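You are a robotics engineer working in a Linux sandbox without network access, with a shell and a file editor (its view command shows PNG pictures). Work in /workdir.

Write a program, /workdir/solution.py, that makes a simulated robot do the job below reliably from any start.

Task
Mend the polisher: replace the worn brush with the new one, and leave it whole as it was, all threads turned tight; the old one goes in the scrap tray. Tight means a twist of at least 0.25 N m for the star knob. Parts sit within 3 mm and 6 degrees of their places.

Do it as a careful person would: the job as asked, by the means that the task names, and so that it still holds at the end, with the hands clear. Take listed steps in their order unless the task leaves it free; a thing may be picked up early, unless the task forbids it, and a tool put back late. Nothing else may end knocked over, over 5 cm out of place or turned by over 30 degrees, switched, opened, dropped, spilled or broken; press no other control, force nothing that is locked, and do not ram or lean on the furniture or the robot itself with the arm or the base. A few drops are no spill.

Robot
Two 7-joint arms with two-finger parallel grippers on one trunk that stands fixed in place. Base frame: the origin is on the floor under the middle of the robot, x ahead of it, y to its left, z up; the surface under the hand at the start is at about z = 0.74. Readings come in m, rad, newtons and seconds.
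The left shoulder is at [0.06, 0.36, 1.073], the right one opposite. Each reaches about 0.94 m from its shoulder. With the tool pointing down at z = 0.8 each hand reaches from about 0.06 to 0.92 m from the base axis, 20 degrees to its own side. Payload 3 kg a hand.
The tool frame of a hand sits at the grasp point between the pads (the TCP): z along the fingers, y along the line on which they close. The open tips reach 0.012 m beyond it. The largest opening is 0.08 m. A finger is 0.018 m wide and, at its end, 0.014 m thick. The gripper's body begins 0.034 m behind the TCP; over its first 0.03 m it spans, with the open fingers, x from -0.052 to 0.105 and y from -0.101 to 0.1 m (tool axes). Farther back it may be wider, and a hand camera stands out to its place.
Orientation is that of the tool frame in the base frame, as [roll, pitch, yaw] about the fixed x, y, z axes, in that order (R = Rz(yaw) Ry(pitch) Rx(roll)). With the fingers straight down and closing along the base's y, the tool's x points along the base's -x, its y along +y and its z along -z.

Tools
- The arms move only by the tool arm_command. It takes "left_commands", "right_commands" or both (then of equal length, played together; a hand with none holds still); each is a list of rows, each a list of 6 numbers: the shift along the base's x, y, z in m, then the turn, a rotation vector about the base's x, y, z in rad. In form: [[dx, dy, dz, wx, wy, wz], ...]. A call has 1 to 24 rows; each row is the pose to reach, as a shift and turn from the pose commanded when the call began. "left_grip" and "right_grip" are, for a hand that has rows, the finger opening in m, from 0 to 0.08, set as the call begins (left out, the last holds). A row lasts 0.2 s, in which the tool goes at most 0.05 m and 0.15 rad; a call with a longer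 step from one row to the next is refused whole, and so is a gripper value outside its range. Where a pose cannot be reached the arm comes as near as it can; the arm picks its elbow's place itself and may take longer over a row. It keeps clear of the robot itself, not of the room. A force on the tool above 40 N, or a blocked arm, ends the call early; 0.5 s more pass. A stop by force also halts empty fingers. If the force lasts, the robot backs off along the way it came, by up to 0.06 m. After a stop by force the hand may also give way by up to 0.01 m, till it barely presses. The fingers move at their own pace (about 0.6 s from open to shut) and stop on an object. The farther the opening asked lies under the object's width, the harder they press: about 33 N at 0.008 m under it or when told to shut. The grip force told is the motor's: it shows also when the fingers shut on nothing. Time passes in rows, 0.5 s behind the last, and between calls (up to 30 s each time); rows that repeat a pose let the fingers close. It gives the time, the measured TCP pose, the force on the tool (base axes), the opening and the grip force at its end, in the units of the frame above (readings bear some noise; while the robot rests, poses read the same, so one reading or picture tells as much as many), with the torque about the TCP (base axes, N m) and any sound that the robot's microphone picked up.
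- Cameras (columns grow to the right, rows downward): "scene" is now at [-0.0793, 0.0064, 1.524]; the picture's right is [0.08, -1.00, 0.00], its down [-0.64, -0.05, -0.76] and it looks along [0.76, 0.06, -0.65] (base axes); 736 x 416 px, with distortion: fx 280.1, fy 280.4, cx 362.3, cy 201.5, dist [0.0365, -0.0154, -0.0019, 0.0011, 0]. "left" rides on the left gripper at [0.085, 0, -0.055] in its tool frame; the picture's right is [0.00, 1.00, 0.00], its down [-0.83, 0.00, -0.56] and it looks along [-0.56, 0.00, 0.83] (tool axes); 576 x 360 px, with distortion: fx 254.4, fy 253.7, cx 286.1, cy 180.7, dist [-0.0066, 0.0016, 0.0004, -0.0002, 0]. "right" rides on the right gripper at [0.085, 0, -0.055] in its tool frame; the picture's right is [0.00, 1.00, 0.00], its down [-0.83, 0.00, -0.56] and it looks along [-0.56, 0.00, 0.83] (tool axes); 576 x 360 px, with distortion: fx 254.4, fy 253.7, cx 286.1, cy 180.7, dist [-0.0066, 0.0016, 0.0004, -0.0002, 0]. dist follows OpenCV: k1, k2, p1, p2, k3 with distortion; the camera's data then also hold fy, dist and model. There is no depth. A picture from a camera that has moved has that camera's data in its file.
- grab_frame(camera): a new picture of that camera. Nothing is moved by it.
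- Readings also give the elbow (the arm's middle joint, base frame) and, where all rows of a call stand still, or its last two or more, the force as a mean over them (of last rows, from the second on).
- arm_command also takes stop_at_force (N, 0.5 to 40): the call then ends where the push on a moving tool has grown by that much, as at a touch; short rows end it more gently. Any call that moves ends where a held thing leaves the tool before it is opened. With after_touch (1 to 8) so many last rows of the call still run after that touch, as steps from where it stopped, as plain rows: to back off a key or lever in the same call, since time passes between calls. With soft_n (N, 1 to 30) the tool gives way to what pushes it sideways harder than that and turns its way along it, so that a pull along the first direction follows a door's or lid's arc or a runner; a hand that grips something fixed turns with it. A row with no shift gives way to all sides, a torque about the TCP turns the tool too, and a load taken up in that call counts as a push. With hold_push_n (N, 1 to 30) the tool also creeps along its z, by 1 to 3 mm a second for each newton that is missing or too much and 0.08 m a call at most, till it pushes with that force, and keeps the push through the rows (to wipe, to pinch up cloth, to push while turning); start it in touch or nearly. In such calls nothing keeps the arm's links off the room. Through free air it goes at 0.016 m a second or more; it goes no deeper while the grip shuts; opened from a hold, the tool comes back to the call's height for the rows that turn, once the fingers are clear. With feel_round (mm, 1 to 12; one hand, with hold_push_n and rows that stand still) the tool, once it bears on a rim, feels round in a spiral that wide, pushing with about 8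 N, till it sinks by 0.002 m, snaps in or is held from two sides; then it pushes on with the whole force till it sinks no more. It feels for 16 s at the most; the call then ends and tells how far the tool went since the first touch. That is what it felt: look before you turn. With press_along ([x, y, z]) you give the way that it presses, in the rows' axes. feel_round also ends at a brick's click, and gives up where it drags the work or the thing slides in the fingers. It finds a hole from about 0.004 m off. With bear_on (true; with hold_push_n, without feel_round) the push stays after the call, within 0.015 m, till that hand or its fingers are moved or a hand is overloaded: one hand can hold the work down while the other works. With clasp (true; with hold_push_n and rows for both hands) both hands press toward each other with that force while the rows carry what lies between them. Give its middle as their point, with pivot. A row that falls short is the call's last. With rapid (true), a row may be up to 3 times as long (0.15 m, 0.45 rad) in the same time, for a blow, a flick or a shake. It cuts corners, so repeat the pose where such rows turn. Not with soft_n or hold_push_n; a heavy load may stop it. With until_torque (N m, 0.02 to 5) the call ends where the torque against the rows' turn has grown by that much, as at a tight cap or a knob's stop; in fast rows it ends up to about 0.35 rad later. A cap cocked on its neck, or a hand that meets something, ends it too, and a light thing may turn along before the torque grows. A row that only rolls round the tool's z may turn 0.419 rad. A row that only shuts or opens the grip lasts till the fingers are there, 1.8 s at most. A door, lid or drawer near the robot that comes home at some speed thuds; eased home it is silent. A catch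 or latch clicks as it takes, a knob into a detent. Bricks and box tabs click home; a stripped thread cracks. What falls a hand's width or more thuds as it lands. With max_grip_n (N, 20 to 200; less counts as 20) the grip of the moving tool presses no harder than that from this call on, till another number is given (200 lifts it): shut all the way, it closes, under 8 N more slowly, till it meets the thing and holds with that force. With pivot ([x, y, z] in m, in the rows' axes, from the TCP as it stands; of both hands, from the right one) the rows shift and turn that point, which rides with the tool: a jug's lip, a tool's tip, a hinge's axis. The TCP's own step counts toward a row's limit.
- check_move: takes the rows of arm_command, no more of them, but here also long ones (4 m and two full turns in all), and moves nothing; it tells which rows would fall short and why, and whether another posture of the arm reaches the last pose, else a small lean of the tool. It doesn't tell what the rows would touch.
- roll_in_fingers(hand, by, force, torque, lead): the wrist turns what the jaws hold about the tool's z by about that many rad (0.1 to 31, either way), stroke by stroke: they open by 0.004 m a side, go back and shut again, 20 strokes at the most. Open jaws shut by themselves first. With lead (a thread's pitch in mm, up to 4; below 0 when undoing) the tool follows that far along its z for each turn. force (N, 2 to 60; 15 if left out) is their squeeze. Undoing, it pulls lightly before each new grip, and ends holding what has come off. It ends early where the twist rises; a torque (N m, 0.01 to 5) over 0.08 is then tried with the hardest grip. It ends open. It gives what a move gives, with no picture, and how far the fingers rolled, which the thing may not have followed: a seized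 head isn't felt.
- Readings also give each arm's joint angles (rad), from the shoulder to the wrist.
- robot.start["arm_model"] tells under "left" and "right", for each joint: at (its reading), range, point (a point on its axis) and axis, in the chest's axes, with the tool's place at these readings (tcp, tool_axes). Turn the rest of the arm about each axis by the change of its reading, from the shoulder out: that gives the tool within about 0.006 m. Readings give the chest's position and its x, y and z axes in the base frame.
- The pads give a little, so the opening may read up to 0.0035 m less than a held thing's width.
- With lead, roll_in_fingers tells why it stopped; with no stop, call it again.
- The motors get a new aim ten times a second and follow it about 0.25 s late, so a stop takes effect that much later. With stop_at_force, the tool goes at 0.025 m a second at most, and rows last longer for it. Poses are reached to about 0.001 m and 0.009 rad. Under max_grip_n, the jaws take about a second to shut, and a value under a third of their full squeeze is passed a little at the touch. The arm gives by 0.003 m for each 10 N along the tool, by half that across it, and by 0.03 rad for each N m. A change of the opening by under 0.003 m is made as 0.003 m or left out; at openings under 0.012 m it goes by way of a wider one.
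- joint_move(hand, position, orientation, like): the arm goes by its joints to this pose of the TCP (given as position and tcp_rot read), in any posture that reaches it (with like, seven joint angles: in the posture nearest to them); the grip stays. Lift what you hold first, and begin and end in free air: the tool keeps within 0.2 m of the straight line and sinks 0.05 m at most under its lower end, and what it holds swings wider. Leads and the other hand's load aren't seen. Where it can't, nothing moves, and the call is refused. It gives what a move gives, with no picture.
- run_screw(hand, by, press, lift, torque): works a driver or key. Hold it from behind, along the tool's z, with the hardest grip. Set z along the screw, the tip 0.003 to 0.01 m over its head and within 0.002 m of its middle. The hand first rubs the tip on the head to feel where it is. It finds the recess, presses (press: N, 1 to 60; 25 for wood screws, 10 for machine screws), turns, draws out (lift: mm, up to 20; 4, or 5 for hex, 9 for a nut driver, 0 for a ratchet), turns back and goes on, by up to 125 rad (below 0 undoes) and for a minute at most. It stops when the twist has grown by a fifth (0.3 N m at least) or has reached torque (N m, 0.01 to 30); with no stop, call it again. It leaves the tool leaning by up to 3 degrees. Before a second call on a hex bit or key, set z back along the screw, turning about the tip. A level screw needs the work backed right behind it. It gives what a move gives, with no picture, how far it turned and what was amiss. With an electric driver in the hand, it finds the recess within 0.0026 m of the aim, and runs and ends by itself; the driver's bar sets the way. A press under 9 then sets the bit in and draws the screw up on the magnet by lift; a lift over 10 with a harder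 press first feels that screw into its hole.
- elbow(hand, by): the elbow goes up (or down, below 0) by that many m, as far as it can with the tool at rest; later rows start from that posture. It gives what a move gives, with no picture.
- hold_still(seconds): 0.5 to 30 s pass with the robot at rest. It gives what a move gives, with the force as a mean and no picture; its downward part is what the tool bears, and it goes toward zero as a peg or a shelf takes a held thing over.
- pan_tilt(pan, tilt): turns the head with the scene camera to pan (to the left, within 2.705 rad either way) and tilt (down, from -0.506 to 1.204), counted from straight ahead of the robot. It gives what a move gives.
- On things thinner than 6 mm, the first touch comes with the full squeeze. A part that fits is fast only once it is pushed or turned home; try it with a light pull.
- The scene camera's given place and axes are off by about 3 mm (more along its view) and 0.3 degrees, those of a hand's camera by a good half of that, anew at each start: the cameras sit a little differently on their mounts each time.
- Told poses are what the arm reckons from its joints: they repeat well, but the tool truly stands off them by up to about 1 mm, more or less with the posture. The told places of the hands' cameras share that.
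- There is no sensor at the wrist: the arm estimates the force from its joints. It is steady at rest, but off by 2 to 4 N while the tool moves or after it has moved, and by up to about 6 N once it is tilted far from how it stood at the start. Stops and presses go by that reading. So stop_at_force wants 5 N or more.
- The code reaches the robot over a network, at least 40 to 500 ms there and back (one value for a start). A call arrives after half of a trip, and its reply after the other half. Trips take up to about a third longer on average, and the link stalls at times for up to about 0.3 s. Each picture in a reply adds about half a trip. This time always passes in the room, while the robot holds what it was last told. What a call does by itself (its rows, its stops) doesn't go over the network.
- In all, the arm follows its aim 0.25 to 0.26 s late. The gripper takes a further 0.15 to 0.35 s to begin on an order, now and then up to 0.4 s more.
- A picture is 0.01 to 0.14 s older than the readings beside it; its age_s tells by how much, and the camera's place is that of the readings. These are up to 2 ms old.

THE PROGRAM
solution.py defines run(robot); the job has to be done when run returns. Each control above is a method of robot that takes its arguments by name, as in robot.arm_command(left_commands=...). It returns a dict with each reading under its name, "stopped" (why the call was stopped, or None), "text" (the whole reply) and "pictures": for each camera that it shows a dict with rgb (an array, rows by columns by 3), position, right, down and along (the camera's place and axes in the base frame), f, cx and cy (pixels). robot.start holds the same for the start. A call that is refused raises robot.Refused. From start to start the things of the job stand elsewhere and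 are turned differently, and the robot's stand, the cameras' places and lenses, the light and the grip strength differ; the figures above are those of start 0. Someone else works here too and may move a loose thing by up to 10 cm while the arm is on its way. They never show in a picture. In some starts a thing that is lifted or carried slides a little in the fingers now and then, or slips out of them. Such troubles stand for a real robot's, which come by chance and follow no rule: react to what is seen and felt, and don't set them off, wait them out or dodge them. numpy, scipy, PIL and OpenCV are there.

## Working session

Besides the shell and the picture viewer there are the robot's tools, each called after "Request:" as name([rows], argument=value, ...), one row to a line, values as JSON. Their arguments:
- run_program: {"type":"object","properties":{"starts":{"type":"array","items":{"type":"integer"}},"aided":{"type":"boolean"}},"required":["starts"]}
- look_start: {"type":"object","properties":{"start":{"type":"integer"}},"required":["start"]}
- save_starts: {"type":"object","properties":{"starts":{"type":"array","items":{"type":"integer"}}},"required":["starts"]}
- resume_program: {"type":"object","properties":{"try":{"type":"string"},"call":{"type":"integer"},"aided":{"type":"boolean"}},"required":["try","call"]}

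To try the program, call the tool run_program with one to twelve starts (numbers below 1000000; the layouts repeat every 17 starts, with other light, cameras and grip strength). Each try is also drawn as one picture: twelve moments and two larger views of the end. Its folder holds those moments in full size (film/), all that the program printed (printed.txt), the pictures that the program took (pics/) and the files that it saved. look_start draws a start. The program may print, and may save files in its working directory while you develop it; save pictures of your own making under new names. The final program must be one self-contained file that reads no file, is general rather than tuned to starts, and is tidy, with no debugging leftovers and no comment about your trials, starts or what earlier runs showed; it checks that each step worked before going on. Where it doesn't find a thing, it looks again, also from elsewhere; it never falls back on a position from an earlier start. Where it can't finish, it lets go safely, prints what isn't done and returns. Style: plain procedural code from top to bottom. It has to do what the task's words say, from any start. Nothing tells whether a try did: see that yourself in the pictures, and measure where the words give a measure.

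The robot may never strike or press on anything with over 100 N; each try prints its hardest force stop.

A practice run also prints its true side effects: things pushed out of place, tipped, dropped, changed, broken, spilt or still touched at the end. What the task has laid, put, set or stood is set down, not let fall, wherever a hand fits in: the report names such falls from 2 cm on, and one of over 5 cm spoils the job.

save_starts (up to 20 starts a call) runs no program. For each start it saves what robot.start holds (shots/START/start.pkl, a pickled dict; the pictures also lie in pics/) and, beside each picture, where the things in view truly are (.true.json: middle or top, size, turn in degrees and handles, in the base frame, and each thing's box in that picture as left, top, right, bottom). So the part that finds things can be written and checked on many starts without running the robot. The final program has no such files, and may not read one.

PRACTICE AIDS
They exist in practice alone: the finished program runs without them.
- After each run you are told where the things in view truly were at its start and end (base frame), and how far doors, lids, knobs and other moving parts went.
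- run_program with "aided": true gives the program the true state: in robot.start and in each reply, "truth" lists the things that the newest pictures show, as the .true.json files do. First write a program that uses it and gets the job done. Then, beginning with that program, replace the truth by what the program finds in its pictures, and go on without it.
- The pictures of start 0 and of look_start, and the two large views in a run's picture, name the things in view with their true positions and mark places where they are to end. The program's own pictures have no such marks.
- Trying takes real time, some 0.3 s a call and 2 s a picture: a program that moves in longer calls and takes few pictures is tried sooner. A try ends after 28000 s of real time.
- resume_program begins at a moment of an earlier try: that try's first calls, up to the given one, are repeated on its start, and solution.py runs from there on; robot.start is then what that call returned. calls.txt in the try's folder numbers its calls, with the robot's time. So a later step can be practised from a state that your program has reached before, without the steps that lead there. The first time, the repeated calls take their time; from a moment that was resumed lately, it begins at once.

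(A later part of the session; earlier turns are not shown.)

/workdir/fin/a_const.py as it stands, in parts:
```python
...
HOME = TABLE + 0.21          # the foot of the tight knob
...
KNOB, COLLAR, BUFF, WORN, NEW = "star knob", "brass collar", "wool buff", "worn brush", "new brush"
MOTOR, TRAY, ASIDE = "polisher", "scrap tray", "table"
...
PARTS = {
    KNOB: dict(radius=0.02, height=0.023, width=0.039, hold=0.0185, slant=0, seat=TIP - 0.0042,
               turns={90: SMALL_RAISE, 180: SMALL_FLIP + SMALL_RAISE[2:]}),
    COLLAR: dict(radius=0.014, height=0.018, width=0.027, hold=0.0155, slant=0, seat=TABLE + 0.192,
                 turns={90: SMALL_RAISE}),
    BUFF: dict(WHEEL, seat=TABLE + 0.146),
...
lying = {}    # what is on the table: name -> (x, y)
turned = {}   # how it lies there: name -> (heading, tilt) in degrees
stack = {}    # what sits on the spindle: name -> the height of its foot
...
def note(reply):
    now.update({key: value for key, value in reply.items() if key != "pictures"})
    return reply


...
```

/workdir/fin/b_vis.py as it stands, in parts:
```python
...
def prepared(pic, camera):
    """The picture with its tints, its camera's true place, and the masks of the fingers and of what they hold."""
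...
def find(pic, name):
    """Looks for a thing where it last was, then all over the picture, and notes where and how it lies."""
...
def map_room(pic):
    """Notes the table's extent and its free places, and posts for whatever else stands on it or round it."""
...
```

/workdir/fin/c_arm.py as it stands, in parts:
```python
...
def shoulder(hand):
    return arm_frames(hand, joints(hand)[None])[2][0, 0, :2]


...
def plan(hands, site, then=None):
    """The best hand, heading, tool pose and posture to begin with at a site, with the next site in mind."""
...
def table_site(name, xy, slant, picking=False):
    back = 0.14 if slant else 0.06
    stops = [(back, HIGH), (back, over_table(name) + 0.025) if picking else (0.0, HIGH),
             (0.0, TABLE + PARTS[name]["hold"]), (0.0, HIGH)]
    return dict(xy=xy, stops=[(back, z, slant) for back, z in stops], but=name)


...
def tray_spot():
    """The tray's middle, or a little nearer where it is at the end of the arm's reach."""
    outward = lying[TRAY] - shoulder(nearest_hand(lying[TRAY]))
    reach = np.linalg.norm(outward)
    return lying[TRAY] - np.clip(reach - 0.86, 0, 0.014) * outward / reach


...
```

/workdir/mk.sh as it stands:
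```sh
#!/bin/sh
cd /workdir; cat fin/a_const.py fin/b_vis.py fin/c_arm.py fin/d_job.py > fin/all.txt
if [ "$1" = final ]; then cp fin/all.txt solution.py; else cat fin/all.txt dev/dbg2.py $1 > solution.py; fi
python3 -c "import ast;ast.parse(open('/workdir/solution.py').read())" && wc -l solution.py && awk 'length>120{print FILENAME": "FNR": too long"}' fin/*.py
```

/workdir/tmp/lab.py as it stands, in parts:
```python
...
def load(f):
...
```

```bash
cd /workdir; for r in runs/038_*; do echo $r; grep "rolled" $r/log.txt | cut -c1-150; grep pulltext $r/log.txt | cut -c1-300; done; grep -B8 -A14 "no way there" runs/038_start420/log.txt | cut -c1-200; ls runs/038_start420 | head -0; cat runs/038_start420/printed.txt | cut -c1-400
```

```text
runs/038_start301
 509.6    rolled 8.238 the twist at the wrist rose to the torque asked for
 568.3    pulltext True grip 25.6 17,-25/0 7,3/0 -3,0/0 -0,0/0 -3,-3/0 0,-1/0 53,43/1 33,12/1 23,8/1 47,20/1 67,44/4 63,64/7 P 0
 588.2   pulltext True grip 28.5 -1,3/0 5,8/0 -5,-5/0 -1,-1/0 9,-5/0 -8,2/0 72,55/0 35,30/0 P 0
runs/038_start304
 478.8    rolled 9.093 the twist at the wrist rose to the torque asked for
 554.8    pulltext True grip 31.7 9,4/0 -1,4/0 -8,-7/0 9,2/0 -1,3/0 2,-2/0 75,70/0 59,54/0 P 0
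 573.9   pulltext True grip 32.2 7,2/0 0,-9/0 13,-7/0 0,-0/0 -17,5/0 3,11/0 87,98/2 70,79/4 P 0
runs/038_start308
 566.7    rolled 9.652 the twist at the wrist rose to the torque asked for
 650.4    pulltext True grip 39.1 13,3/0 -1,7/0 13,6/0 -1,-5/0 -7,-14/0 -4,4/0 23,13/0 46,36/1 66,50/4 P 0
 672.8   pulltext True grip 41.5 9,-4/0 -7,-6/0 3,5/0 3,-7/0 13,3/0 -11,5/0 56,53/3 76,49/6 P 0
runs/038_start313
 513.4    rolled 7.714 the twist at the wrist rose to the torque asked for
 577.5    pulltext True grip 27.6 -3,11/0 -6,-4/0 7,-2/0 1,-11/0 7,9/0 -9,6/0 51,43/0 31,47/1 27,46/1 17,9/1 14,51/0 74,90/1 P 1
 601.8   pulltext True grip 28.4 -10,-6/0 10,-3/0 10,1/0 -3,-3/0 -17,3/0 0,0/0 50,52/1 50,47/1 47,21/1 27,17/1 47,18/1 20,16/1 40,28/1 63,74/0 P 4
runs/038_start316
 458.0    rolled 7.714 the twist at the wrist rose to the torque asked for
 508.4    pulltext True grip 30.2 9,6/0 -1,5/0 3,-3/0 -1,-4/0 6,3/0 -7,-1/0 33,47/0 76,64/2 P 0
 526.3   pulltext True grip 29.1 16,8/0 -7,-5/0 19,-0/0 9,1/0 -7,-2/0 -14,8/0 33,26/0 13,-6/0 73,67/1 76,80/4 P 0
runs/038_start420
 586.6    rolled 8.046 the twist at the wrist rose to the torque asked for
 641.4    pulltext True grip 40.9 7,20/0 4,13/0 4,-4/0 7,-8/0 -3,-10/0 -13,8/0 44,34/1 61,26/3 71,32/5 P 3
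 664.9   pulltext True grip 40.5 12,2/0 -5,7/0 -15,-6/0 12,14/0 -5,-3/0 12,-11/0 32,9/0 19,20/0 75,66/-1 105,90/1 P 1
 394.5      look 048_left_pick-inspect-see
 394.5     brass collar at [0.5624, 0.3302] [0.0, 0.0] err [0.4, 1.2] true tilt 90
 396.9      look 049_left_pick-inspect-see
 396.9     brass collar at [0.5628, 0.3306] [0.0, 0.0] err [0.8, 1.6] true tilt 90
 398.8      look 050_left_pick-inspect-see
 398.8     brass collar at [0.5622, 0.33] [62.0, 90.0] err [0.2, 1.0] true tilt 90
 398.8    two views: brass collar at [0.5622, 0.3302] [63.0, 90.0] err [0.2, 1.2] true tilt 90
 401.4    turn_over ['brass collar']
 401.4       !! swing Refused('it found no way there; nothing moved')
 401.4  let_go []
 404.8   guard 25 free [0.5628, 0.3305, 1.0304] F [0.3, 0.9, -1.4] op 0.0801 aim [0.5627, 0.3305, 1.031]
 404.8  move ['brass collar', 'polisher']
 404.8   pick ['brass collar']
 407.8     went left 165 [0.3, 0.2, -0.2, 2.1, 0.0, 0.9, -0.2]
 407.8      look 051_left_pick-inspect-see
 407.8     brass collar at [0.5626, 0.3302] [0.0, 0.0] err [0.6, 1.2] true tilt 90
 410.3      look 052_left_pick-inspect-see
 410.3     brass collar at [0.5624, 0.3311] [0.0, 0.0] err [0.4, 2.1] true tilt 90
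 412.1      look 053_left_pick-inspect-see
 412.1     brass collar at [0.5624, 0.3298] [63.0, 90.0] err [0.4, 0.8] true tilt 90
 412.1    two views: brass collar at [0.5622, 0.3302] [64.0, 90.0] err [0.2, 1.2] true tilt 90
 414.6    turn_over ['brass collar']
 419.7     went left 64.2 [-1.4, 1.0, 1.6, 2.1, -0.6, 1.2, -1.6]
Trouble: the brass collar slipped from the fingers.
Trouble: it found no way there; nothing moved.
Done: the new brush is on, the knob is tight and the worn brush lies in the scrap tray.
```

View /workdir/runs/038_start420/film.png

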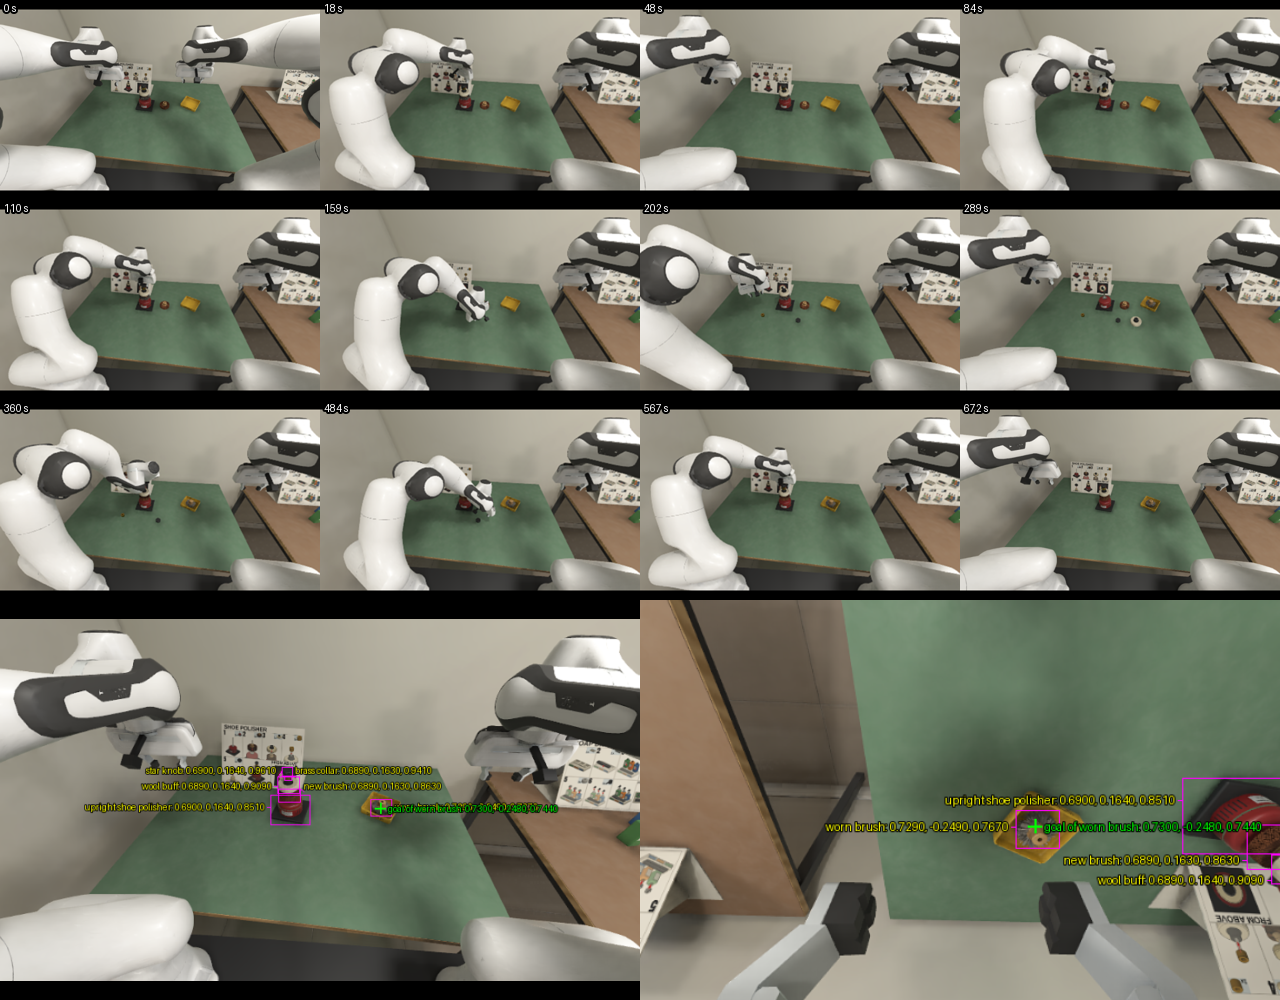

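```bash
cd /workdir && ./mk.sh final && python3 -m pyflakes solution.py 2>&1 | head; grep -n "open(\|pickle\|truth\|imwrite" solution.py; md5sum solution.py
```

```text
1065 solution.py
python3.13: No module named pyflakes
f32d8846e9fe39d0490cbe5ae575fe83  solution.py
```

Request:
run_program(starts=[510,511,512,513,514,515,516,517,518,519,520,521])

```text
start 510: the program ran to its end; ended at 526 s after 297 calls; force stops 0; side effects: none; picture: runs/039_start510/film.png
truly, at the start (base frame, m): upright shoe polisher middle [0.716, -0.001, 0.851], turned -71.0 degrees; new brush middle [0.731, 0.28, 0.763], turned 139.0 degrees; wool buff middle [0.716, -0.001, 0.909], turned -71.0 degrees; brass collar middle [0.716, -0.001, 0.941], turned -71.0 degrees; star knob middle [0.716, -0.001, 0.961], turned -71.0 degrees; worn brush middle [0.716, -0.001, 0.863], turned -71.0 degrees; shine scrap top [0.838, -0.29, 0.744], turned -67.0 degrees
truly, at the end (base frame, m): upright shoe polisher middle [0.716, 0.0, 0.851], turned -72.0 degrees; new brush middle [0.716, 0.0, 0.863], turned 110.0 degrees; wool buff middle [0.716, 0.0, 0.909], turned -71.0 degrees; brass collar middle [0.716, 0.0, 0.941], turned -102.0 degrees; star knob middle [0.716, 0.0, 0.961], turned 20.0 degrees; worn brush middle [0.839, -0.286, 0.767], turned -101.0 degrees; shine scrap top [0.838, -0.29, 0.744], turned -67.0 degrees
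Trouble: the brass collar lies elsewhere than expected.
Done: the new brush is on, the knob is tight and the worn brush lies in the scrap tray.

start 511: the program ran to its end; ended at 686 s after 327 calls; force stops 0; side effects: none; picture: runs/039_start511/film.png
truly, at the start (base frame, m): upright shoe polisher middle [0.669, -0.052, 0.851], turned -92.0 degrees; new brush middle [0.701, 0.145, 0.763], turned -148.0 degrees; wool buff middle [0.669, -0.052, 0.909], turned -92.0 degrees; brass collar middle [0.669, -0.052, 0.941], turned -92.0 degrees; star knob middle [0.669, -0.052, 0.961], turned -92.0 degrees; worn brush middle [0.669, -0.052, 0.863], turned -92.0 degrees; shine scrap top [0.721, -0.312, 0.744], turned -67.0 degrees; leaflet middle [0.93, 0.393, 0.873], turned -76.0 degrees
truly, at the end (base frame, m): upright shoe polisher middle [0.669, -0.052, 0.851], turned -92.0 degrees; new brush middle [0.668, -0.052, 0.863], turned 167.0 degrees; wool buff middle [0.668, -0.052, 0.909], turned -78.0 degrees; brass collar middle [0.668, -0.052, 0.941], turned -108.0 degrees; star knob middle [0.669, -0.052, 0.961], turned 23.0 degrees; worn brush middle [0.722, -0.312, 0.767], turned -123.0 degrees; shine scrap top [0.721, -0.312, 0.744], turned -67.0 degrees
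Trouble: the new brush sticks on the spindle.
Done: the new brush is on, the knob is tight and the worn brush lies in the scrap tray.

start 512: the program ran to its end; ended at 587 s after 301 calls; force stops 0; side effects: none; picture: runs/039_start512/film.png
truly, at the start (base frame, m): upright shoe polisher middle [0.595, -0.016, 0.851], turned -121.0 degrees; new brush middle [0.636, 0.226, 0.763], turned -179.0 degrees; wool buff middle [0.595, -0.016, 0.909], turned -121.0 degrees; brass collar middle [0.595, -0.016, 0.941], turned -121.0 degrees; star knob middle [0.595, -0.016, 0.961], turned -121.0 degrees; worn brush middle [0.595, -0.016, 0.863], turned -121.0 degrees; shine scrap top [0.83, -0.186, 0.744], turned -110.0 degrees
truly, at the end (base frame, m): upright shoe polisher middle [0.595, -0.016, 0.851], turned -121.0 degrees; new brush middle [0.595, -0.016, 0.863], turned 165.0 degrees; wool buff middle [0.594, -0.016, 0.909], turned -121.0 degrees; brass collar middle [0.595, -0.015, 0.941], turned -103.0 degrees; star knob middle [0.595, -0.016, 0.961], turned 22.0 degrees; worn brush middle [0.834, -0.188, 0.767], turned -136.0 degrees; shine scrap top [0.83, -0.186, 0.744], turned -110.0 degrees
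Trouble: the brass collar is not where it was.
Done: the new brush is on, the knob is tight and the worn brush lies in the scrap tray.

start 513: the program ran to its end; ended at 822 s after 380 calls; force stops 0; side effects: none; picture: runs/039_start513/film.png
truly, at the start (base frame, m): upright shoe polisher middle [0.718, 0.094, 0.851], turned -71.0 degrees; new brush middle [0.679, 0.288, 0.763], turned 32.0 degrees; wool buff middle [0.718, 0.094, 0.909], turned -71.0 degrees; brass collar middle [0.718, 0.094, 0.941], turned -71.0 degrees; star knob middle [0.718, 0.094, 0.961], turned -71.0 degrees; worn brush middle [0.718, 0.094, 0.863], turned -71.0 degrees; shine scrap top [0.892, -0.228, 0.744], turned -53.0 degrees
truly, at the end (base frame, m): upright shoe polisher middle [0.718, 0.094, 0.851], turned -71.0 degrees; new brush middle [0.719, 0.094, 0.863], turned 32.0 degrees; wool buff middle [0.719, 0.094, 0.909], turned -25.0 degrees; brass collar middle [0.719, 0.093, 0.941], turned -79.0 degrees; star knob middle [0.718, 0.094, 0.961], turned 64.0 degrees; worn brush middle [0.895, -0.226, 0.767], turned -106.0 degrees; shine scrap top [0.892, -0.228, 0.744], turned -53.0 degrees
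Trouble: the worn brush slipped from the fingers.
Trouble: the star knob slipped from the fingers.
Trouble: the star knob slipped from the fingers.
Done: the new brush is on, the knob is tight and the worn brush lies in the scrap tray.

start 514: the program ran to its end; ended at 600 s after 298 calls; force stops 0; side effects: none; picture: runs/039_start514/film.png
truly, at the start (base frame, m): upright shoe polisher middle [0.74, 0.002, 0.851], turned -65.0 degrees; new brush middle [0.77, 0.325, 0.763], turned 113.0 degrees; wool buff middle [0.74, 0.002, 0.909], turned -65.0 degrees; brass collar middle [0.74, 0.002, 0.941], turned -65.0 degrees; star knob middle [0.74, 0.002, 0.961], turned -65.0 degrees; worn brush middle [0.74, 0.002, 0.863], turned -65.0 degrees; shine scrap top [0.903, -0.207, 0.744], turned -86.0 degrees
truly, at the end (base frame, m): upright shoe polisher middle [0.741, 0.003, 0.851], turned -67.0 degrees; new brush middle [0.741, 0.004, 0.863], turned 81.0 degrees; wool buff middle [0.741, 0.004, 0.909], turned -68.0 degrees; brass collar middle [0.741, 0.003, 0.941], turned -67.0 degrees; star knob middle [0.741, 0.003, 0.961], turned 60.0 degrees; worn brush middle [0.906, -0.205, 0.767], turned -94.0 degrees; shine scrap top [0.903, -0.207, 0.744], turned -86.0 degrees
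Done: the new brush is on, the knob is tight and the worn brush lies in the scrap tray.

start 515: the program ran to its end; ended at 562 s after 296 calls; force stops 0; side effects: none; picture: runs/039_start515/film.png
truly, at the start (base frame, m): upright shoe polisher middle [0.71, -0.161, 0.851], turned -82.0 degrees; new brush middle [0.659, 0.013, 0.763], turned -110.0 degrees; wool buff middle [0.71, -0.161, 0.909], turned -82.0 degrees; brass collar middle [0.71, -0.161, 0.941], turned -82.0 degrees; star knob middle [0.71, -0.161, 0.961], turned -82.0 degrees; worn brush middle [0.71, -0.161, 0.863], turned -82.0 degrees; shine scrap top [0.764, -0.398, 0.744], turned -103.0 degrees; scrap tray middle [0.764, -0.398, 0.755], turned -103.0 degrees
truly, at the end (base frame, m): upright shoe polisher middle [0.711, -0.161, 0.851], turned -83.0 degrees; new brush middle [0.711, -0.161, 0.863], turned -126.0 degrees; wool buff middle [0.711, -0.16, 0.909], turned -67.0 degrees; brass collar middle [0.711, -0.16, 0.941], turned -84.0 degrees; star knob middle [0.711, -0.161, 0.961], turned 21.0 degrees; worn brush middle [0.767, -0.4, 0.767], turned -97.0 degrees; shine scrap top [0.764, -0.398, 0.744], turned -103.0 degrees
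Done: the new brush is on, the knob is tight and the worn brush lies in the scrap tray.

start 516: the program ran to its end; ended at 1904 s after 1019 calls; force stops 0; side effects: none; picture: runs/039_start516/film.png
truly, at the start (base frame, m): upright shoe polisher middle [0.791, 0.119, 0.851], turned -145.0 degrees; new brush middle [0.824, 0.294, 0.763], turned -3.0 degrees; wool buff middle [0.791, 0.119, 0.909], turned -145.0 degrees; brass collar middle [0.791, 0.119, 0.941], turned -145.0 degrees; star knob middle [0.791, 0.119, 0.961], turned -145.0 degrees; worn brush middle [0.791, 0.119, 0.863], turned -145.0 degrees; shine scrap top [0.932, -0.19, 0.744], turned -111.0 degrees
truly, at the end (base frame, m): upright shoe polisher middle [0.791, 0.118, 0.851], turned -144.0 degrees; new brush middle [0.824, 0.294, 0.763], turned -3.0 degrees; wool buff middle [0.597, 0.199, 0.763], turned -174.0 degrees; brass collar middle [0.598, 0.018, 0.749], turned -159.0 degrees; star knob middle [0.679, 0.299, 0.751], turned -13.0 degrees; worn brush middle [0.697, 0.437, 0.763], turned -121.0 degrees; shine scrap top [0.932, -0.19, 0.744], turned -111.0 degrees
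Trouble: the polisher lies elsewhere than expected.
Trouble: no hand can reach the place.
Trouble: the worn brush does not come to stand upright within reach.
Trouble: the worn brush does not come to stand upright within reach.
Trouble: the worn brush does not come to stand upright within reach.
Trouble: the worn brush does not come to stand upright within reach.
Trouble: the worn brush does not come to stand upright within reach.
Trouble: the worn brush does not come to stand upright within reach.
Trouble: the worn brush does not come to stand upright within reach.
Trouble: the worn brush does not come to stand upright within reach.
Trouble: the worn brush does not come to stand upright within reach.
Not done (gave up after 10 tries): worn brush to the scrap tray, new brush to the polisher, wool buff to the polisher, brass collar to the polisher, star knob to the polisher.

start 517: the program ran to its end; ended at 564 s after 304 calls; force stops 0; side effects: none; picture: runs/039_start517/film.png
truly, at the start (base frame, m): upright shoe polisher middle [0.765, 0.003, 0.851], turned -86.0 degrees; new brush middle [0.749, 0.207, 0.763], turned -179.0 degrees; wool buff middle [0.765, 0.003, 0.909], turned -86.0 degrees; brass collar middle [0.765, 0.003, 0.941], turned -86.0 degrees; star knob middle [0.765, 0.003, 0.961], turned -86.0 degrees; worn brush middle [0.765, 0.003, 0.863], turned -86.0 degrees; shine scrap top [0.715, -0.229, 0.744], turned -105.0 degrees; scrap tray middle [0.715, -0.229, 0.755], turned -105.0 degrees
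truly, at the end (base frame, m): upright shoe polisher middle [0.766, 0.004, 0.851], turned -89.0 degrees; new brush middle [0.766, 0.004, 0.863], turned 179.0 degrees; wool buff middle [0.766, 0.004, 0.909], turned -118.0 degrees; brass collar middle [0.766, 0.004, 0.941], turned -89.0 degrees; star knob middle [0.766, 0.004, 0.961], turned 59.0 degrees; worn brush middle [0.717, -0.225, 0.767], turned -88.0 degrees; shine scrap top [0.715, -0.229, 0.744], turned -105.0 degrees
Trouble: the right hand fell short.
Done: the new brush is on, the knob is tight and the worn brush lies in the scrap tray.

start 518: the program ran to its end; ended at 553 s after 295 calls; force stops 0; side effects: none; picture: runs/039_start518/film.png
truly, at the start (base frame, m): upright shoe polisher middle [0.714, -0.037, 0.851], turned -122.0 degrees; new brush middle [0.646, 0.195, 0.763], turned 1.0 degrees; wool buff middle [0.714, -0.037, 0.909], turned -122.0 degrees; brass collar middle [0.714, -0.037, 0.941], turned -122.0 degrees; star knob middle [0.714, -0.037, 0.961], turned -122.0 degrees; worn brush middle [0.714, -0.037, 0.863], turned -122.0 degrees; shine scrap top [0.926, -0.259, 0.744], turned -49.0 degrees
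truly, at the end (base frame, m): upright shoe polisher middle [0.714, -0.036, 0.851], turned -122.0 degrees; new brush middle [0.714, -0.036, 0.863], turned 1.0 degrees; wool buff middle [0.714, -0.036, 0.909], turned 176.0 degrees; brass collar middle [0.714, -0.036, 0.941], turned -122.0 degrees; star knob middle [0.714, -0.036, 0.961], turned -25.0 degrees; worn brush middle [0.915, -0.262, 0.767], turned -139.0 degrees; shine scrap top [0.926, -0.259, 0.744], turned -49.0 degrees
Done: the new brush is on, the knob is tight and the worn brush lies in the scrap tray.

start 519: the program ran to its end; ended at 529 s after 301 calls; force stops 0; side effects: none; picture: runs/039_start519/film.png
truly, at the start (base frame, m): upright shoe polisher middle [0.679, -0.032, 0.851], turned -60.0 degrees; new brush middle [0.691, 0.215, 0.763], turned -15.0 degrees; wool buff middle [0.679, -0.032, 0.909], turned -60.0 degrees; brass collar middle [0.679, -0.032, 0.941], turned -60.0 degrees; star knob middle [0.679, -0.032, 0.961], turned -60.0 degrees; worn brush middle [0.679, -0.032, 0.863], turned -60.0 degrees; shine scrap top [0.905, -0.204, 0.744], turned -70.0 degrees
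truly, at the end (base frame, m): upright shoe polisher middle [0.678, -0.034, 0.851], turned -62.0 degrees; new brush middle [0.678, -0.035, 0.863], turned -47.0 degrees; wool buff middle [0.678, -0.034, 0.909], turned -48.0 degrees; brass collar middle [0.678, -0.034, 0.941], turned -47.0 degrees; star knob middle [0.678, -0.034, 0.961], turned 33.0 degrees; worn brush middle [0.905, -0.204, 0.767], turned -60.0 degrees; shine scrap top [0.905, -0.204, 0.744], turned -70.0 degrees
Done: the new brush is on, the knob is tight and the worn brush lies in the scrap tray.

start 520: the program ran to its end; ended at 552 s after 306 calls; force stops 0; side effects: none; picture: runs/039_start520/film.png
truly, at the start (base frame, m): upright shoe polisher middle [0.676, -0.038, 0.851], turned -99.0 degrees; new brush middle [0.785, 0.144, 0.763], turned -72.0 degrees; wool buff middle [0.676, -0.038, 0.909], turned -99.0 degrees; brass collar middle [0.676, -0.038, 0.941], turned -99.0 degrees; star knob middle [0.676, -0.038, 0.961], turned -99.0 degrees; worn brush middle [0.676, -0.038, 0.863], turned -99.0 degrees; shine scrap top [0.792, -0.36, 0.744], turned -85.0 degrees
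truly, at the end (base frame, m): upright shoe polisher middle [0.676, -0.038, 0.851], turned -99.0 degrees; new brush middle [0.676, -0.038, 0.863], turned -88.0 degrees; wool buff middle [0.676, -0.038, 0.909], turned -99.0 degrees; brass collar middle [0.676, -0.038, 0.941], turned -98.0 degrees; star knob middle [0.676, -0.038, 0.961], turned 8.0 degrees; worn brush middle [0.794, -0.356, 0.767], turned -129.0 degrees; shine scrap top [0.792, -0.36, 0.744], turned -85.0 degrees
Done: the new brush is on, the knob is tight and the worn brush lies in the scrap tray.

start 521: the program ran to its end; ended at 650 s after 303 calls; force stops 0; side effects: none; picture: runs/039_start521/film.png
truly, at the start (base frame, m): upright shoe polisher middle [0.62, 0.013, 0.851], turned -135.0 degrees; new brush middle [0.65, 0.222, 0.763], turned -34.0 degrees; wool buff middle [0.62, 0.013, 0.909], turned -135.0 degrees; brass collar middle [0.62, 0.013, 0.941], turned -135.0 degrees; star knob middle [0.62, 0.013, 0.961], turned -135.0 degrees; worn brush middle [0.62, 0.013, 0.863], turned -135.0 degrees; shine scrap top [0.756, -0.218, 0.744], turned -114.0 degrees; leaflet middle [0.896, 0.327, 0.873], turned -83.0 degrees
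truly, at the end (base frame, m): upright shoe polisher middle [0.62, 0.013, 0.851], turned -136.0 degrees; new brush middle [0.621, 0.013, 0.863], turned -51.0 degrees; wool buff middle [0.621, 0.013, 0.909], turned -135.0 degrees; brass collar middle [0.621, 0.013, 0.941], turned -139.0 degrees; star knob middle [0.62, 0.013, 0.961], turned -8.0 degrees; worn brush middle [0.755, -0.217, 0.767], turned -165.0 degrees; shine scrap top [0.756, -0.218, 0.744], turned -114.0 degrees
Done: the new brush is on, the knob is tight and the worn brush lies in the scrap tray.
```

View /workdir/runs/039_start516/film.png

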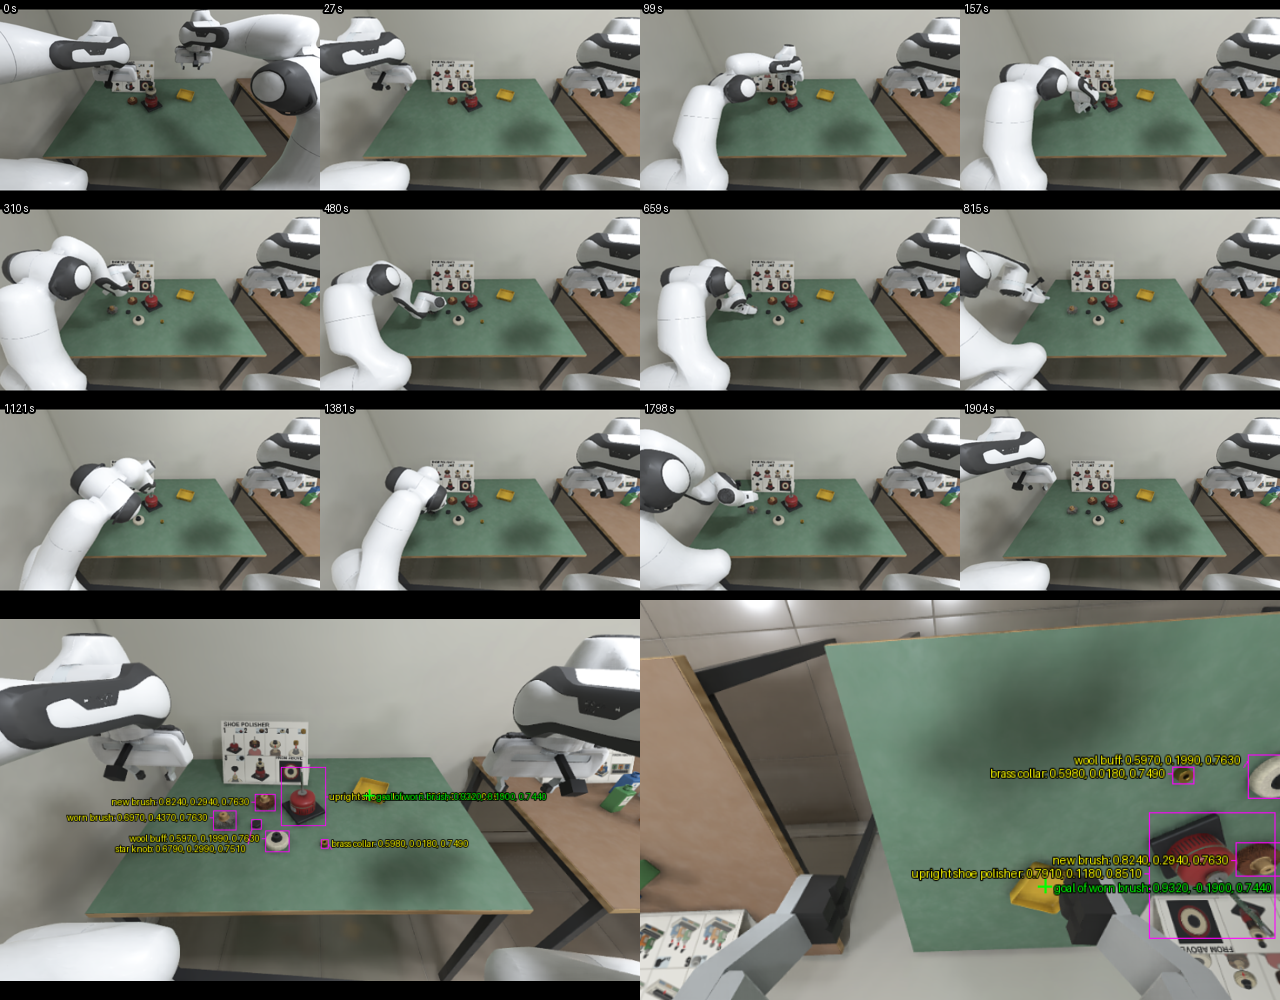

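```bash
cd /workdir && cp solution.py tmp/sol_039.py; ls runs/039_start516/pics | head -40; ./mk.sh; grep -n "went\|set_down\|take_off\|pick " runs/037_start312/log.txt | sed -n 1,40p | cut -c1-160
```

```text
000_left.json
000_left.png
000_right.json
000_right.png
000_scene.json
000_scene.png
003_scene.json
003_scene.png
004_scene.json
004_scene.png
005_scene.json
005_scene.png
006_scene.json
006_scene.png
008_left.json
008_left.png
012_left.json
012_left.png
015_left.json
015_left.png
018_left.json
018_left.png
020_left.json
020_left.png
022_left.json
022_left.png
028_right.json
028_right.png
032_right.json
032_right.png
034_right.json
034_right.png
036_right.json
036_right.png
039_right.json
039_right.png
044_left.json
044_left.png
051_left.json
051_left.png
1135 solution.py
13:  10.9   went left 150 [0.3, 0.9, -0.1, 0.8, 0.0, 1.4, -0.2]
22:  31.1   went right 0 [0.3, 0.5, 0.5, 1.7, -1.3, 0.8, -1.5]
31:  44.7   take_off ['star knob']
32:  53.4    went left 165 [0.4, 0.8, -0.1, 1.0, 0.1, 1.3, 0.0]
36:  62.2    look 016_left_take_off-stroke
38:  72.8    look 017_left_take_off-stroke
40:  83.4    look 018_left_take_off-stroke
42:  93.9    look 019_left_take_off-stroke
44: 104.2    look 020_left_take_off-stroke
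46: 114.4    look 021_left_take_off-stroke
48: 126.2    look 022_left_take_off-stroke
50: 136.5    look 023_left_take_off-stroke
53: 151.1    look 024_left_take_off-stroke
56: 162.9   set_down ['left', 'table', 0]
57: 167.9    went left 240 [0.4, 0.3, -0.4, 1.9, 0.1, 0.9, 1.0]
60: 182.9     look 025_left_set_down-see
63: 182.9   take_off ['brass collar']
64: 189.2    went left 180 [0.3, 0.8, 0.0, 1.0, -0.0, 1.3, 0.3]
69: 199.6   set_down ['left', 'table', 0]
70: 203.9    went left 165 [0.2, 0.3, 0.2, 1.9, -0.1, 0.9, 0.1]
73: 217.6     look 027_left_set_down-see
76: 217.6   take_off ['wool buff']
77: 222.3    went left 285 [-0.1, 0.4, 0.1, 1.7, 1.0, 1.0, 1.3]
82: 236.4   set_down ['left', 'table', 48]
83: 239.8    went left 255 [0.1, 0.4, 0.1, 1.9, 0.9, 1.2, 1.0]
86: 255.7     look 029_left_set_down-see
89: 255.7   take_off ['worn brush']
90: 263.8    went right 15 [0.1, 0.5, 0.5, 1.8, -1.4, 0.4, -1.7]
95: 280.3   set_down ['right', 'scrap tray', 48]
96: 284.6    went right 345 [-0.1, 0.6, 0.5, 1.7, -1.5, 0.6, -1.4]
97: 284.6     look 031_right_set_down-see
101: 301.6     look 032_right_set_down-see
104: 301.6   pick ['new brush']
105: 310.0     went left 300 [-0.1, 0.5, -0.2, 1.8, 1.1, 1.0, 1.2]
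116: 327.8    went left 285 [0.1, 0.4, -0.2, 1.7, 1.1, 1.1, 1.2]
125: 344.7   pick ['wool buff']
126: 348.8     went left 255 [0.1, 0.4, 0.0, 1.9, 0.9, 1.2, 1.0]
137: 367.6    went left 285 [-0.1, 0.4, 0.1, 1.7, 1.0, 1.0, 1.3]
146: 382.5   pick ['brass collar']
147: 387.6     went left 180 [0.2, 0.3, 0.1, 1.9, -0.1, 0.9, 0.4]
```

```bash
cd /workdir && cat runs/039_start516/pics/004_scene.json; cat > tmp/t43.py <<'E'
exec(open('/workdir/tmp/lab.py').read())
import json
def lp(r,n):
    j=json.load(open(f'{r}/pics/{n}.json')); j['rgb']=cv2.imread(f'{r}/pics/{n}.png')[:,:,::-1].copy()
    for k in ('position','right','down','along'): j[k]=np.array(j[k])
    return j
if __name__=='__main__':
    s=pickle.load(open('shots/0/start.pkl','rb')); note(s)
    r='runs/039_start516'
    stack.update({name: PARTS[name]["seat"] for name in (WORN, BUFF, COLLAR)}, **{KNOB: HOME})
    for n,name in zip(('003','004','005'),(MOTOR,TRAY,NEW)):
        print(find(prepared(lp(r,n+'_scene'),'scene'),name), lying[name], turned[name])
    map_room(prepared(lp(r,'006_scene'),'scene'))
    print(tray_spot(), np.linalg.norm(tray_spot()-shoulder('right')))
    for dx in (0,0.01,0.02,0.03,0.04,0.05):
        w=plan(['right'],table_site(WORN,tray_spot()-[dx,0],48)); print(dx, w and (w['heading'],w['q']))
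E
python3 tmp/t43.py
```

```text
{"position": [-0.0779, 0.0054, 1.5273], "right": [0.0626, -0.998, 0.0], "down": [-0.6145, -0.0386, -0.788], "along": [0.7864, 0.0494, -0.6157], "f": 304.9, "cx": 362.3, "cy": 201.5, "fy": 305.3, "dist": [0.0365, -0.0154, -0.0019, 0.0011, 0], "model": "radial", "age_s": 0.04}True [0.8254 0.1199] (np.float64(36.0), 0)
True [ 0.9593 -0.198 ] (np.float64(68.4), 0)
True [0.8472 0.2979] (np.float64(0.0), 0)
[ 0.9455 -0.2005] 0.8997139887995588
0 None
0.01 (np.int64(345), array([ 0.5295,  0.5835, -0.332 ,  1.7075, -1.0347,  0.2796, -1.6366]))
0.02 (np.int64(345), array([ 0.1461,  0.5427,  0.1395,  1.7148, -1.3552,  0.4456, -1.4922]))
0.03 (np.int64(345), array([-0.1501,  0.5701,  0.5072,  1.7461, -1.5353,  0.5823, -1.4422]))
0.04 (np.int64(330), array([ 0.4727,  0.5838, -0.1087,  1.6302, -1.0813,  0.6634, -1.4192]))
0.05 (np.int64(330), array([ 0.3251,  0.5579,  0.082 ,  1.6615, -1.1994,  0.7263, -1.363 ]))
```

Request:
save_starts(starts=[516,1020,1021,1022,1023,1024,1025,1026,1027,1028,1029,1030,1031,1032,1033,1034,1035,1036,1037,1038])

```text
shots/516: start.pkl, pics/000_scene.true.json, pics/000_right.true.json, pics/000_left.true.json
shots/1020: start.pkl, pics/000_scene.true.json, pics/000_right.true.json, pics/000_left.true.json
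shots/1021: start.pkl, pics/000_scene.true.json, pics/000_right.true.json, pics/000_left.true.json
shots/1022: start.pkl, pics/000_scene.true.json, pics/000_right.true.json, pics/000_left.true.json
shots/1023: start.pkl, pics/000_scene.true.json, pics/000_right.true.json, pics/000_left.true.json
shots/1024: start.pkl, pics/000_scene.true.json, pics/000_right.true.json, pics/000_left.true.json
shots/1025: start.pkl, pics/000_scene.true.json, pics/000_right.true.json, pics/000_left.true.json
shots/1026: start.pkl, pics/000_scene.true.json, pics/000_right.true.json, pics/000_left.true.json
shots/1027: start.pkl, pics/000_scene.true.json, pics/000_right.true.json, pics/000_left.true.json
shots/1028: start.pkl, pics/000_scene.true.json, pics/000_right.true.json, pics/000_left.true.json
shots/1029: start.pkl, pics/000_scene.true.json, pics/000_right.true.json, pics/000_left.true.json
shots/1030: start.pkl, pics/000_scene.true.json, pics/000_right.true.json, pics/000_left.true.json
shots/1031: start.pkl, pics/000_scene.true.json, pics/000_right.true.json, pics/000_left.true.json
shots/1032: start.pkl, pics/000_scene.true.json, pics/000_right.true.json, pics/000_left.true.json
shots/1033: start.pkl, pics/000_scene.true.json, pics/000_right.true.json, pics/000_left.true.json
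shots/1034: start.pkl, pics/000_scene.true.json, pics/000_right.true.json, pics/000_left.true.json
shots/1035: start.pkl, pics/000_scene.true.json, pics/000_right.true.json, pics/000_left.true.json
shots/1036: start.pkl, pics/000_scene.true.json, pics/000_right.true.json, pics/000_left.true.json
shots/1037: start.pkl, pics/000_scene.true.json, pics/000_right.true.json, pics/000_left.true.json
shots/1038: start.pkl, pics/000_scene.true.json, pics/000_right.true.json, pics/000_left.true.json
```

```bash
cd /workdir && ls shots | wc -l; ls shots/516 shots/516/pics; head -c 900 shots/516/pics/000_scene.true.json; cat tmp/t26.py | head -40
```

```text
57
shots/516:
pics
start.pkl

shots/516/pics:
000_left.json
000_left.png
000_left.true.json
000_right.json
000_right.png
000_right.true.json
000_scene.json
000_scene.png
000_scene.true.json
{"time_s": 0.0, "things": [{"name": "upright shoe polisher", "centre": [0.791, 0.119, 0.851], "size": [0.15, 0.14, 0.223], "yaw": -145.0, "tilt": 0, "foot_top_z": [0.74, 0.963], "box": [323, 199, 374, 237]}, {"name": "new brush", "centre": [0.824, 0.294, 0.763], "size": [0.088, 0.088, 0.046], "yaw": -3.0, "tilt": 0, "foot_top_z": [0.74, 0.786], "box": [293, 201, 316, 220]}, {"name": "wool buff", "centre": [0.791, 0.119, 0.909], "size": [0.088, 0.088, 0.046], "yaw": -145.0, "tilt": 0, "foot_top_z": [0.886, 0.932], "box": [334, 177, 359, 196]}, {"name": "brass collar", "centre": [0.791, 0.119, 0.941], "size": [0.028, 0.027, 0.018], "yaw": -145.0, "tilt": 0, "foot_top_z": [0.932, 0.95], "box": [342, 174, 351, 181]}, {"name": "star knob", "centre": [0.791, 0.119, 0.961], "size": [0.04, 0.04, 0.023], "yaw": -145.0, "tilt": 0, "foot_top_z": [0.95, 0.973], "box": [340, 165, 352, 176]}, {"name":# every saved picture: can each lying part be found from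 scratch?
exec(open('/workdir/tmp/lab.py').read())
from multiprocessing import Pool
def one(f):
    out=[]
    pic,cam,T=load(f)
    if not room: return out
    for n in PARTS:
        if n in T and T[n]['centre'][2]<0.79 and not any(h[0]==n for h in held.values()):
            t=np.array(T[n]['centre'][:2]); keep=lying.pop(n,None),turned.get(n)
            px=project(pic,at(t,TABLE+0.01)[None])[0]; H,W=pic['blind'].shape
            m=silhouette(pic,body(n,t)); vis=(m>(pic['blind']|silhouette(pic,bodies(n)))).sum()/max(m.sum(),1)
            if 15<px[0]<W-15 and 15<px[1]<H-15 and vis>0.8:
                ok=find(pic,n); e=np.linalg.norm(lying[n]-t)*1e3 if ok else None
                q=fit_outline([pic],n,t)[2]
                out.append((f[9:-4],n,cam=='scene',e,q,np.linalg.norm(at(t,TABLE)-pic['position'])))
            lying.pop(n,None)
            if keep[0] is not None: lying[n],turned[n]=keep
    return out
fs=sorted(glob.glob('runs/01[3-9]*/*search.pkl')+glob.glob('runs/02*/*search.pkl')+glob.glob('runs/018*/*put_on-see.pkl'))
R=sum(Pool(2).map(one,fs),[])
for n in PARTS:
  for sc in (1,0):
    r=[x for x in R if x[1]==n and x[2]==sc]
    if r: print(n,'scene' if sc else 'hand',len(r),'missed',sum(x[3] is None for x in r),'maxerr %.0f'%max([x[3] or 0 for x in r]),'min q %.2f'%min(x[4] for x in r))
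for x in R:
    if x[3] is None or x[3]>20: print(x)
```

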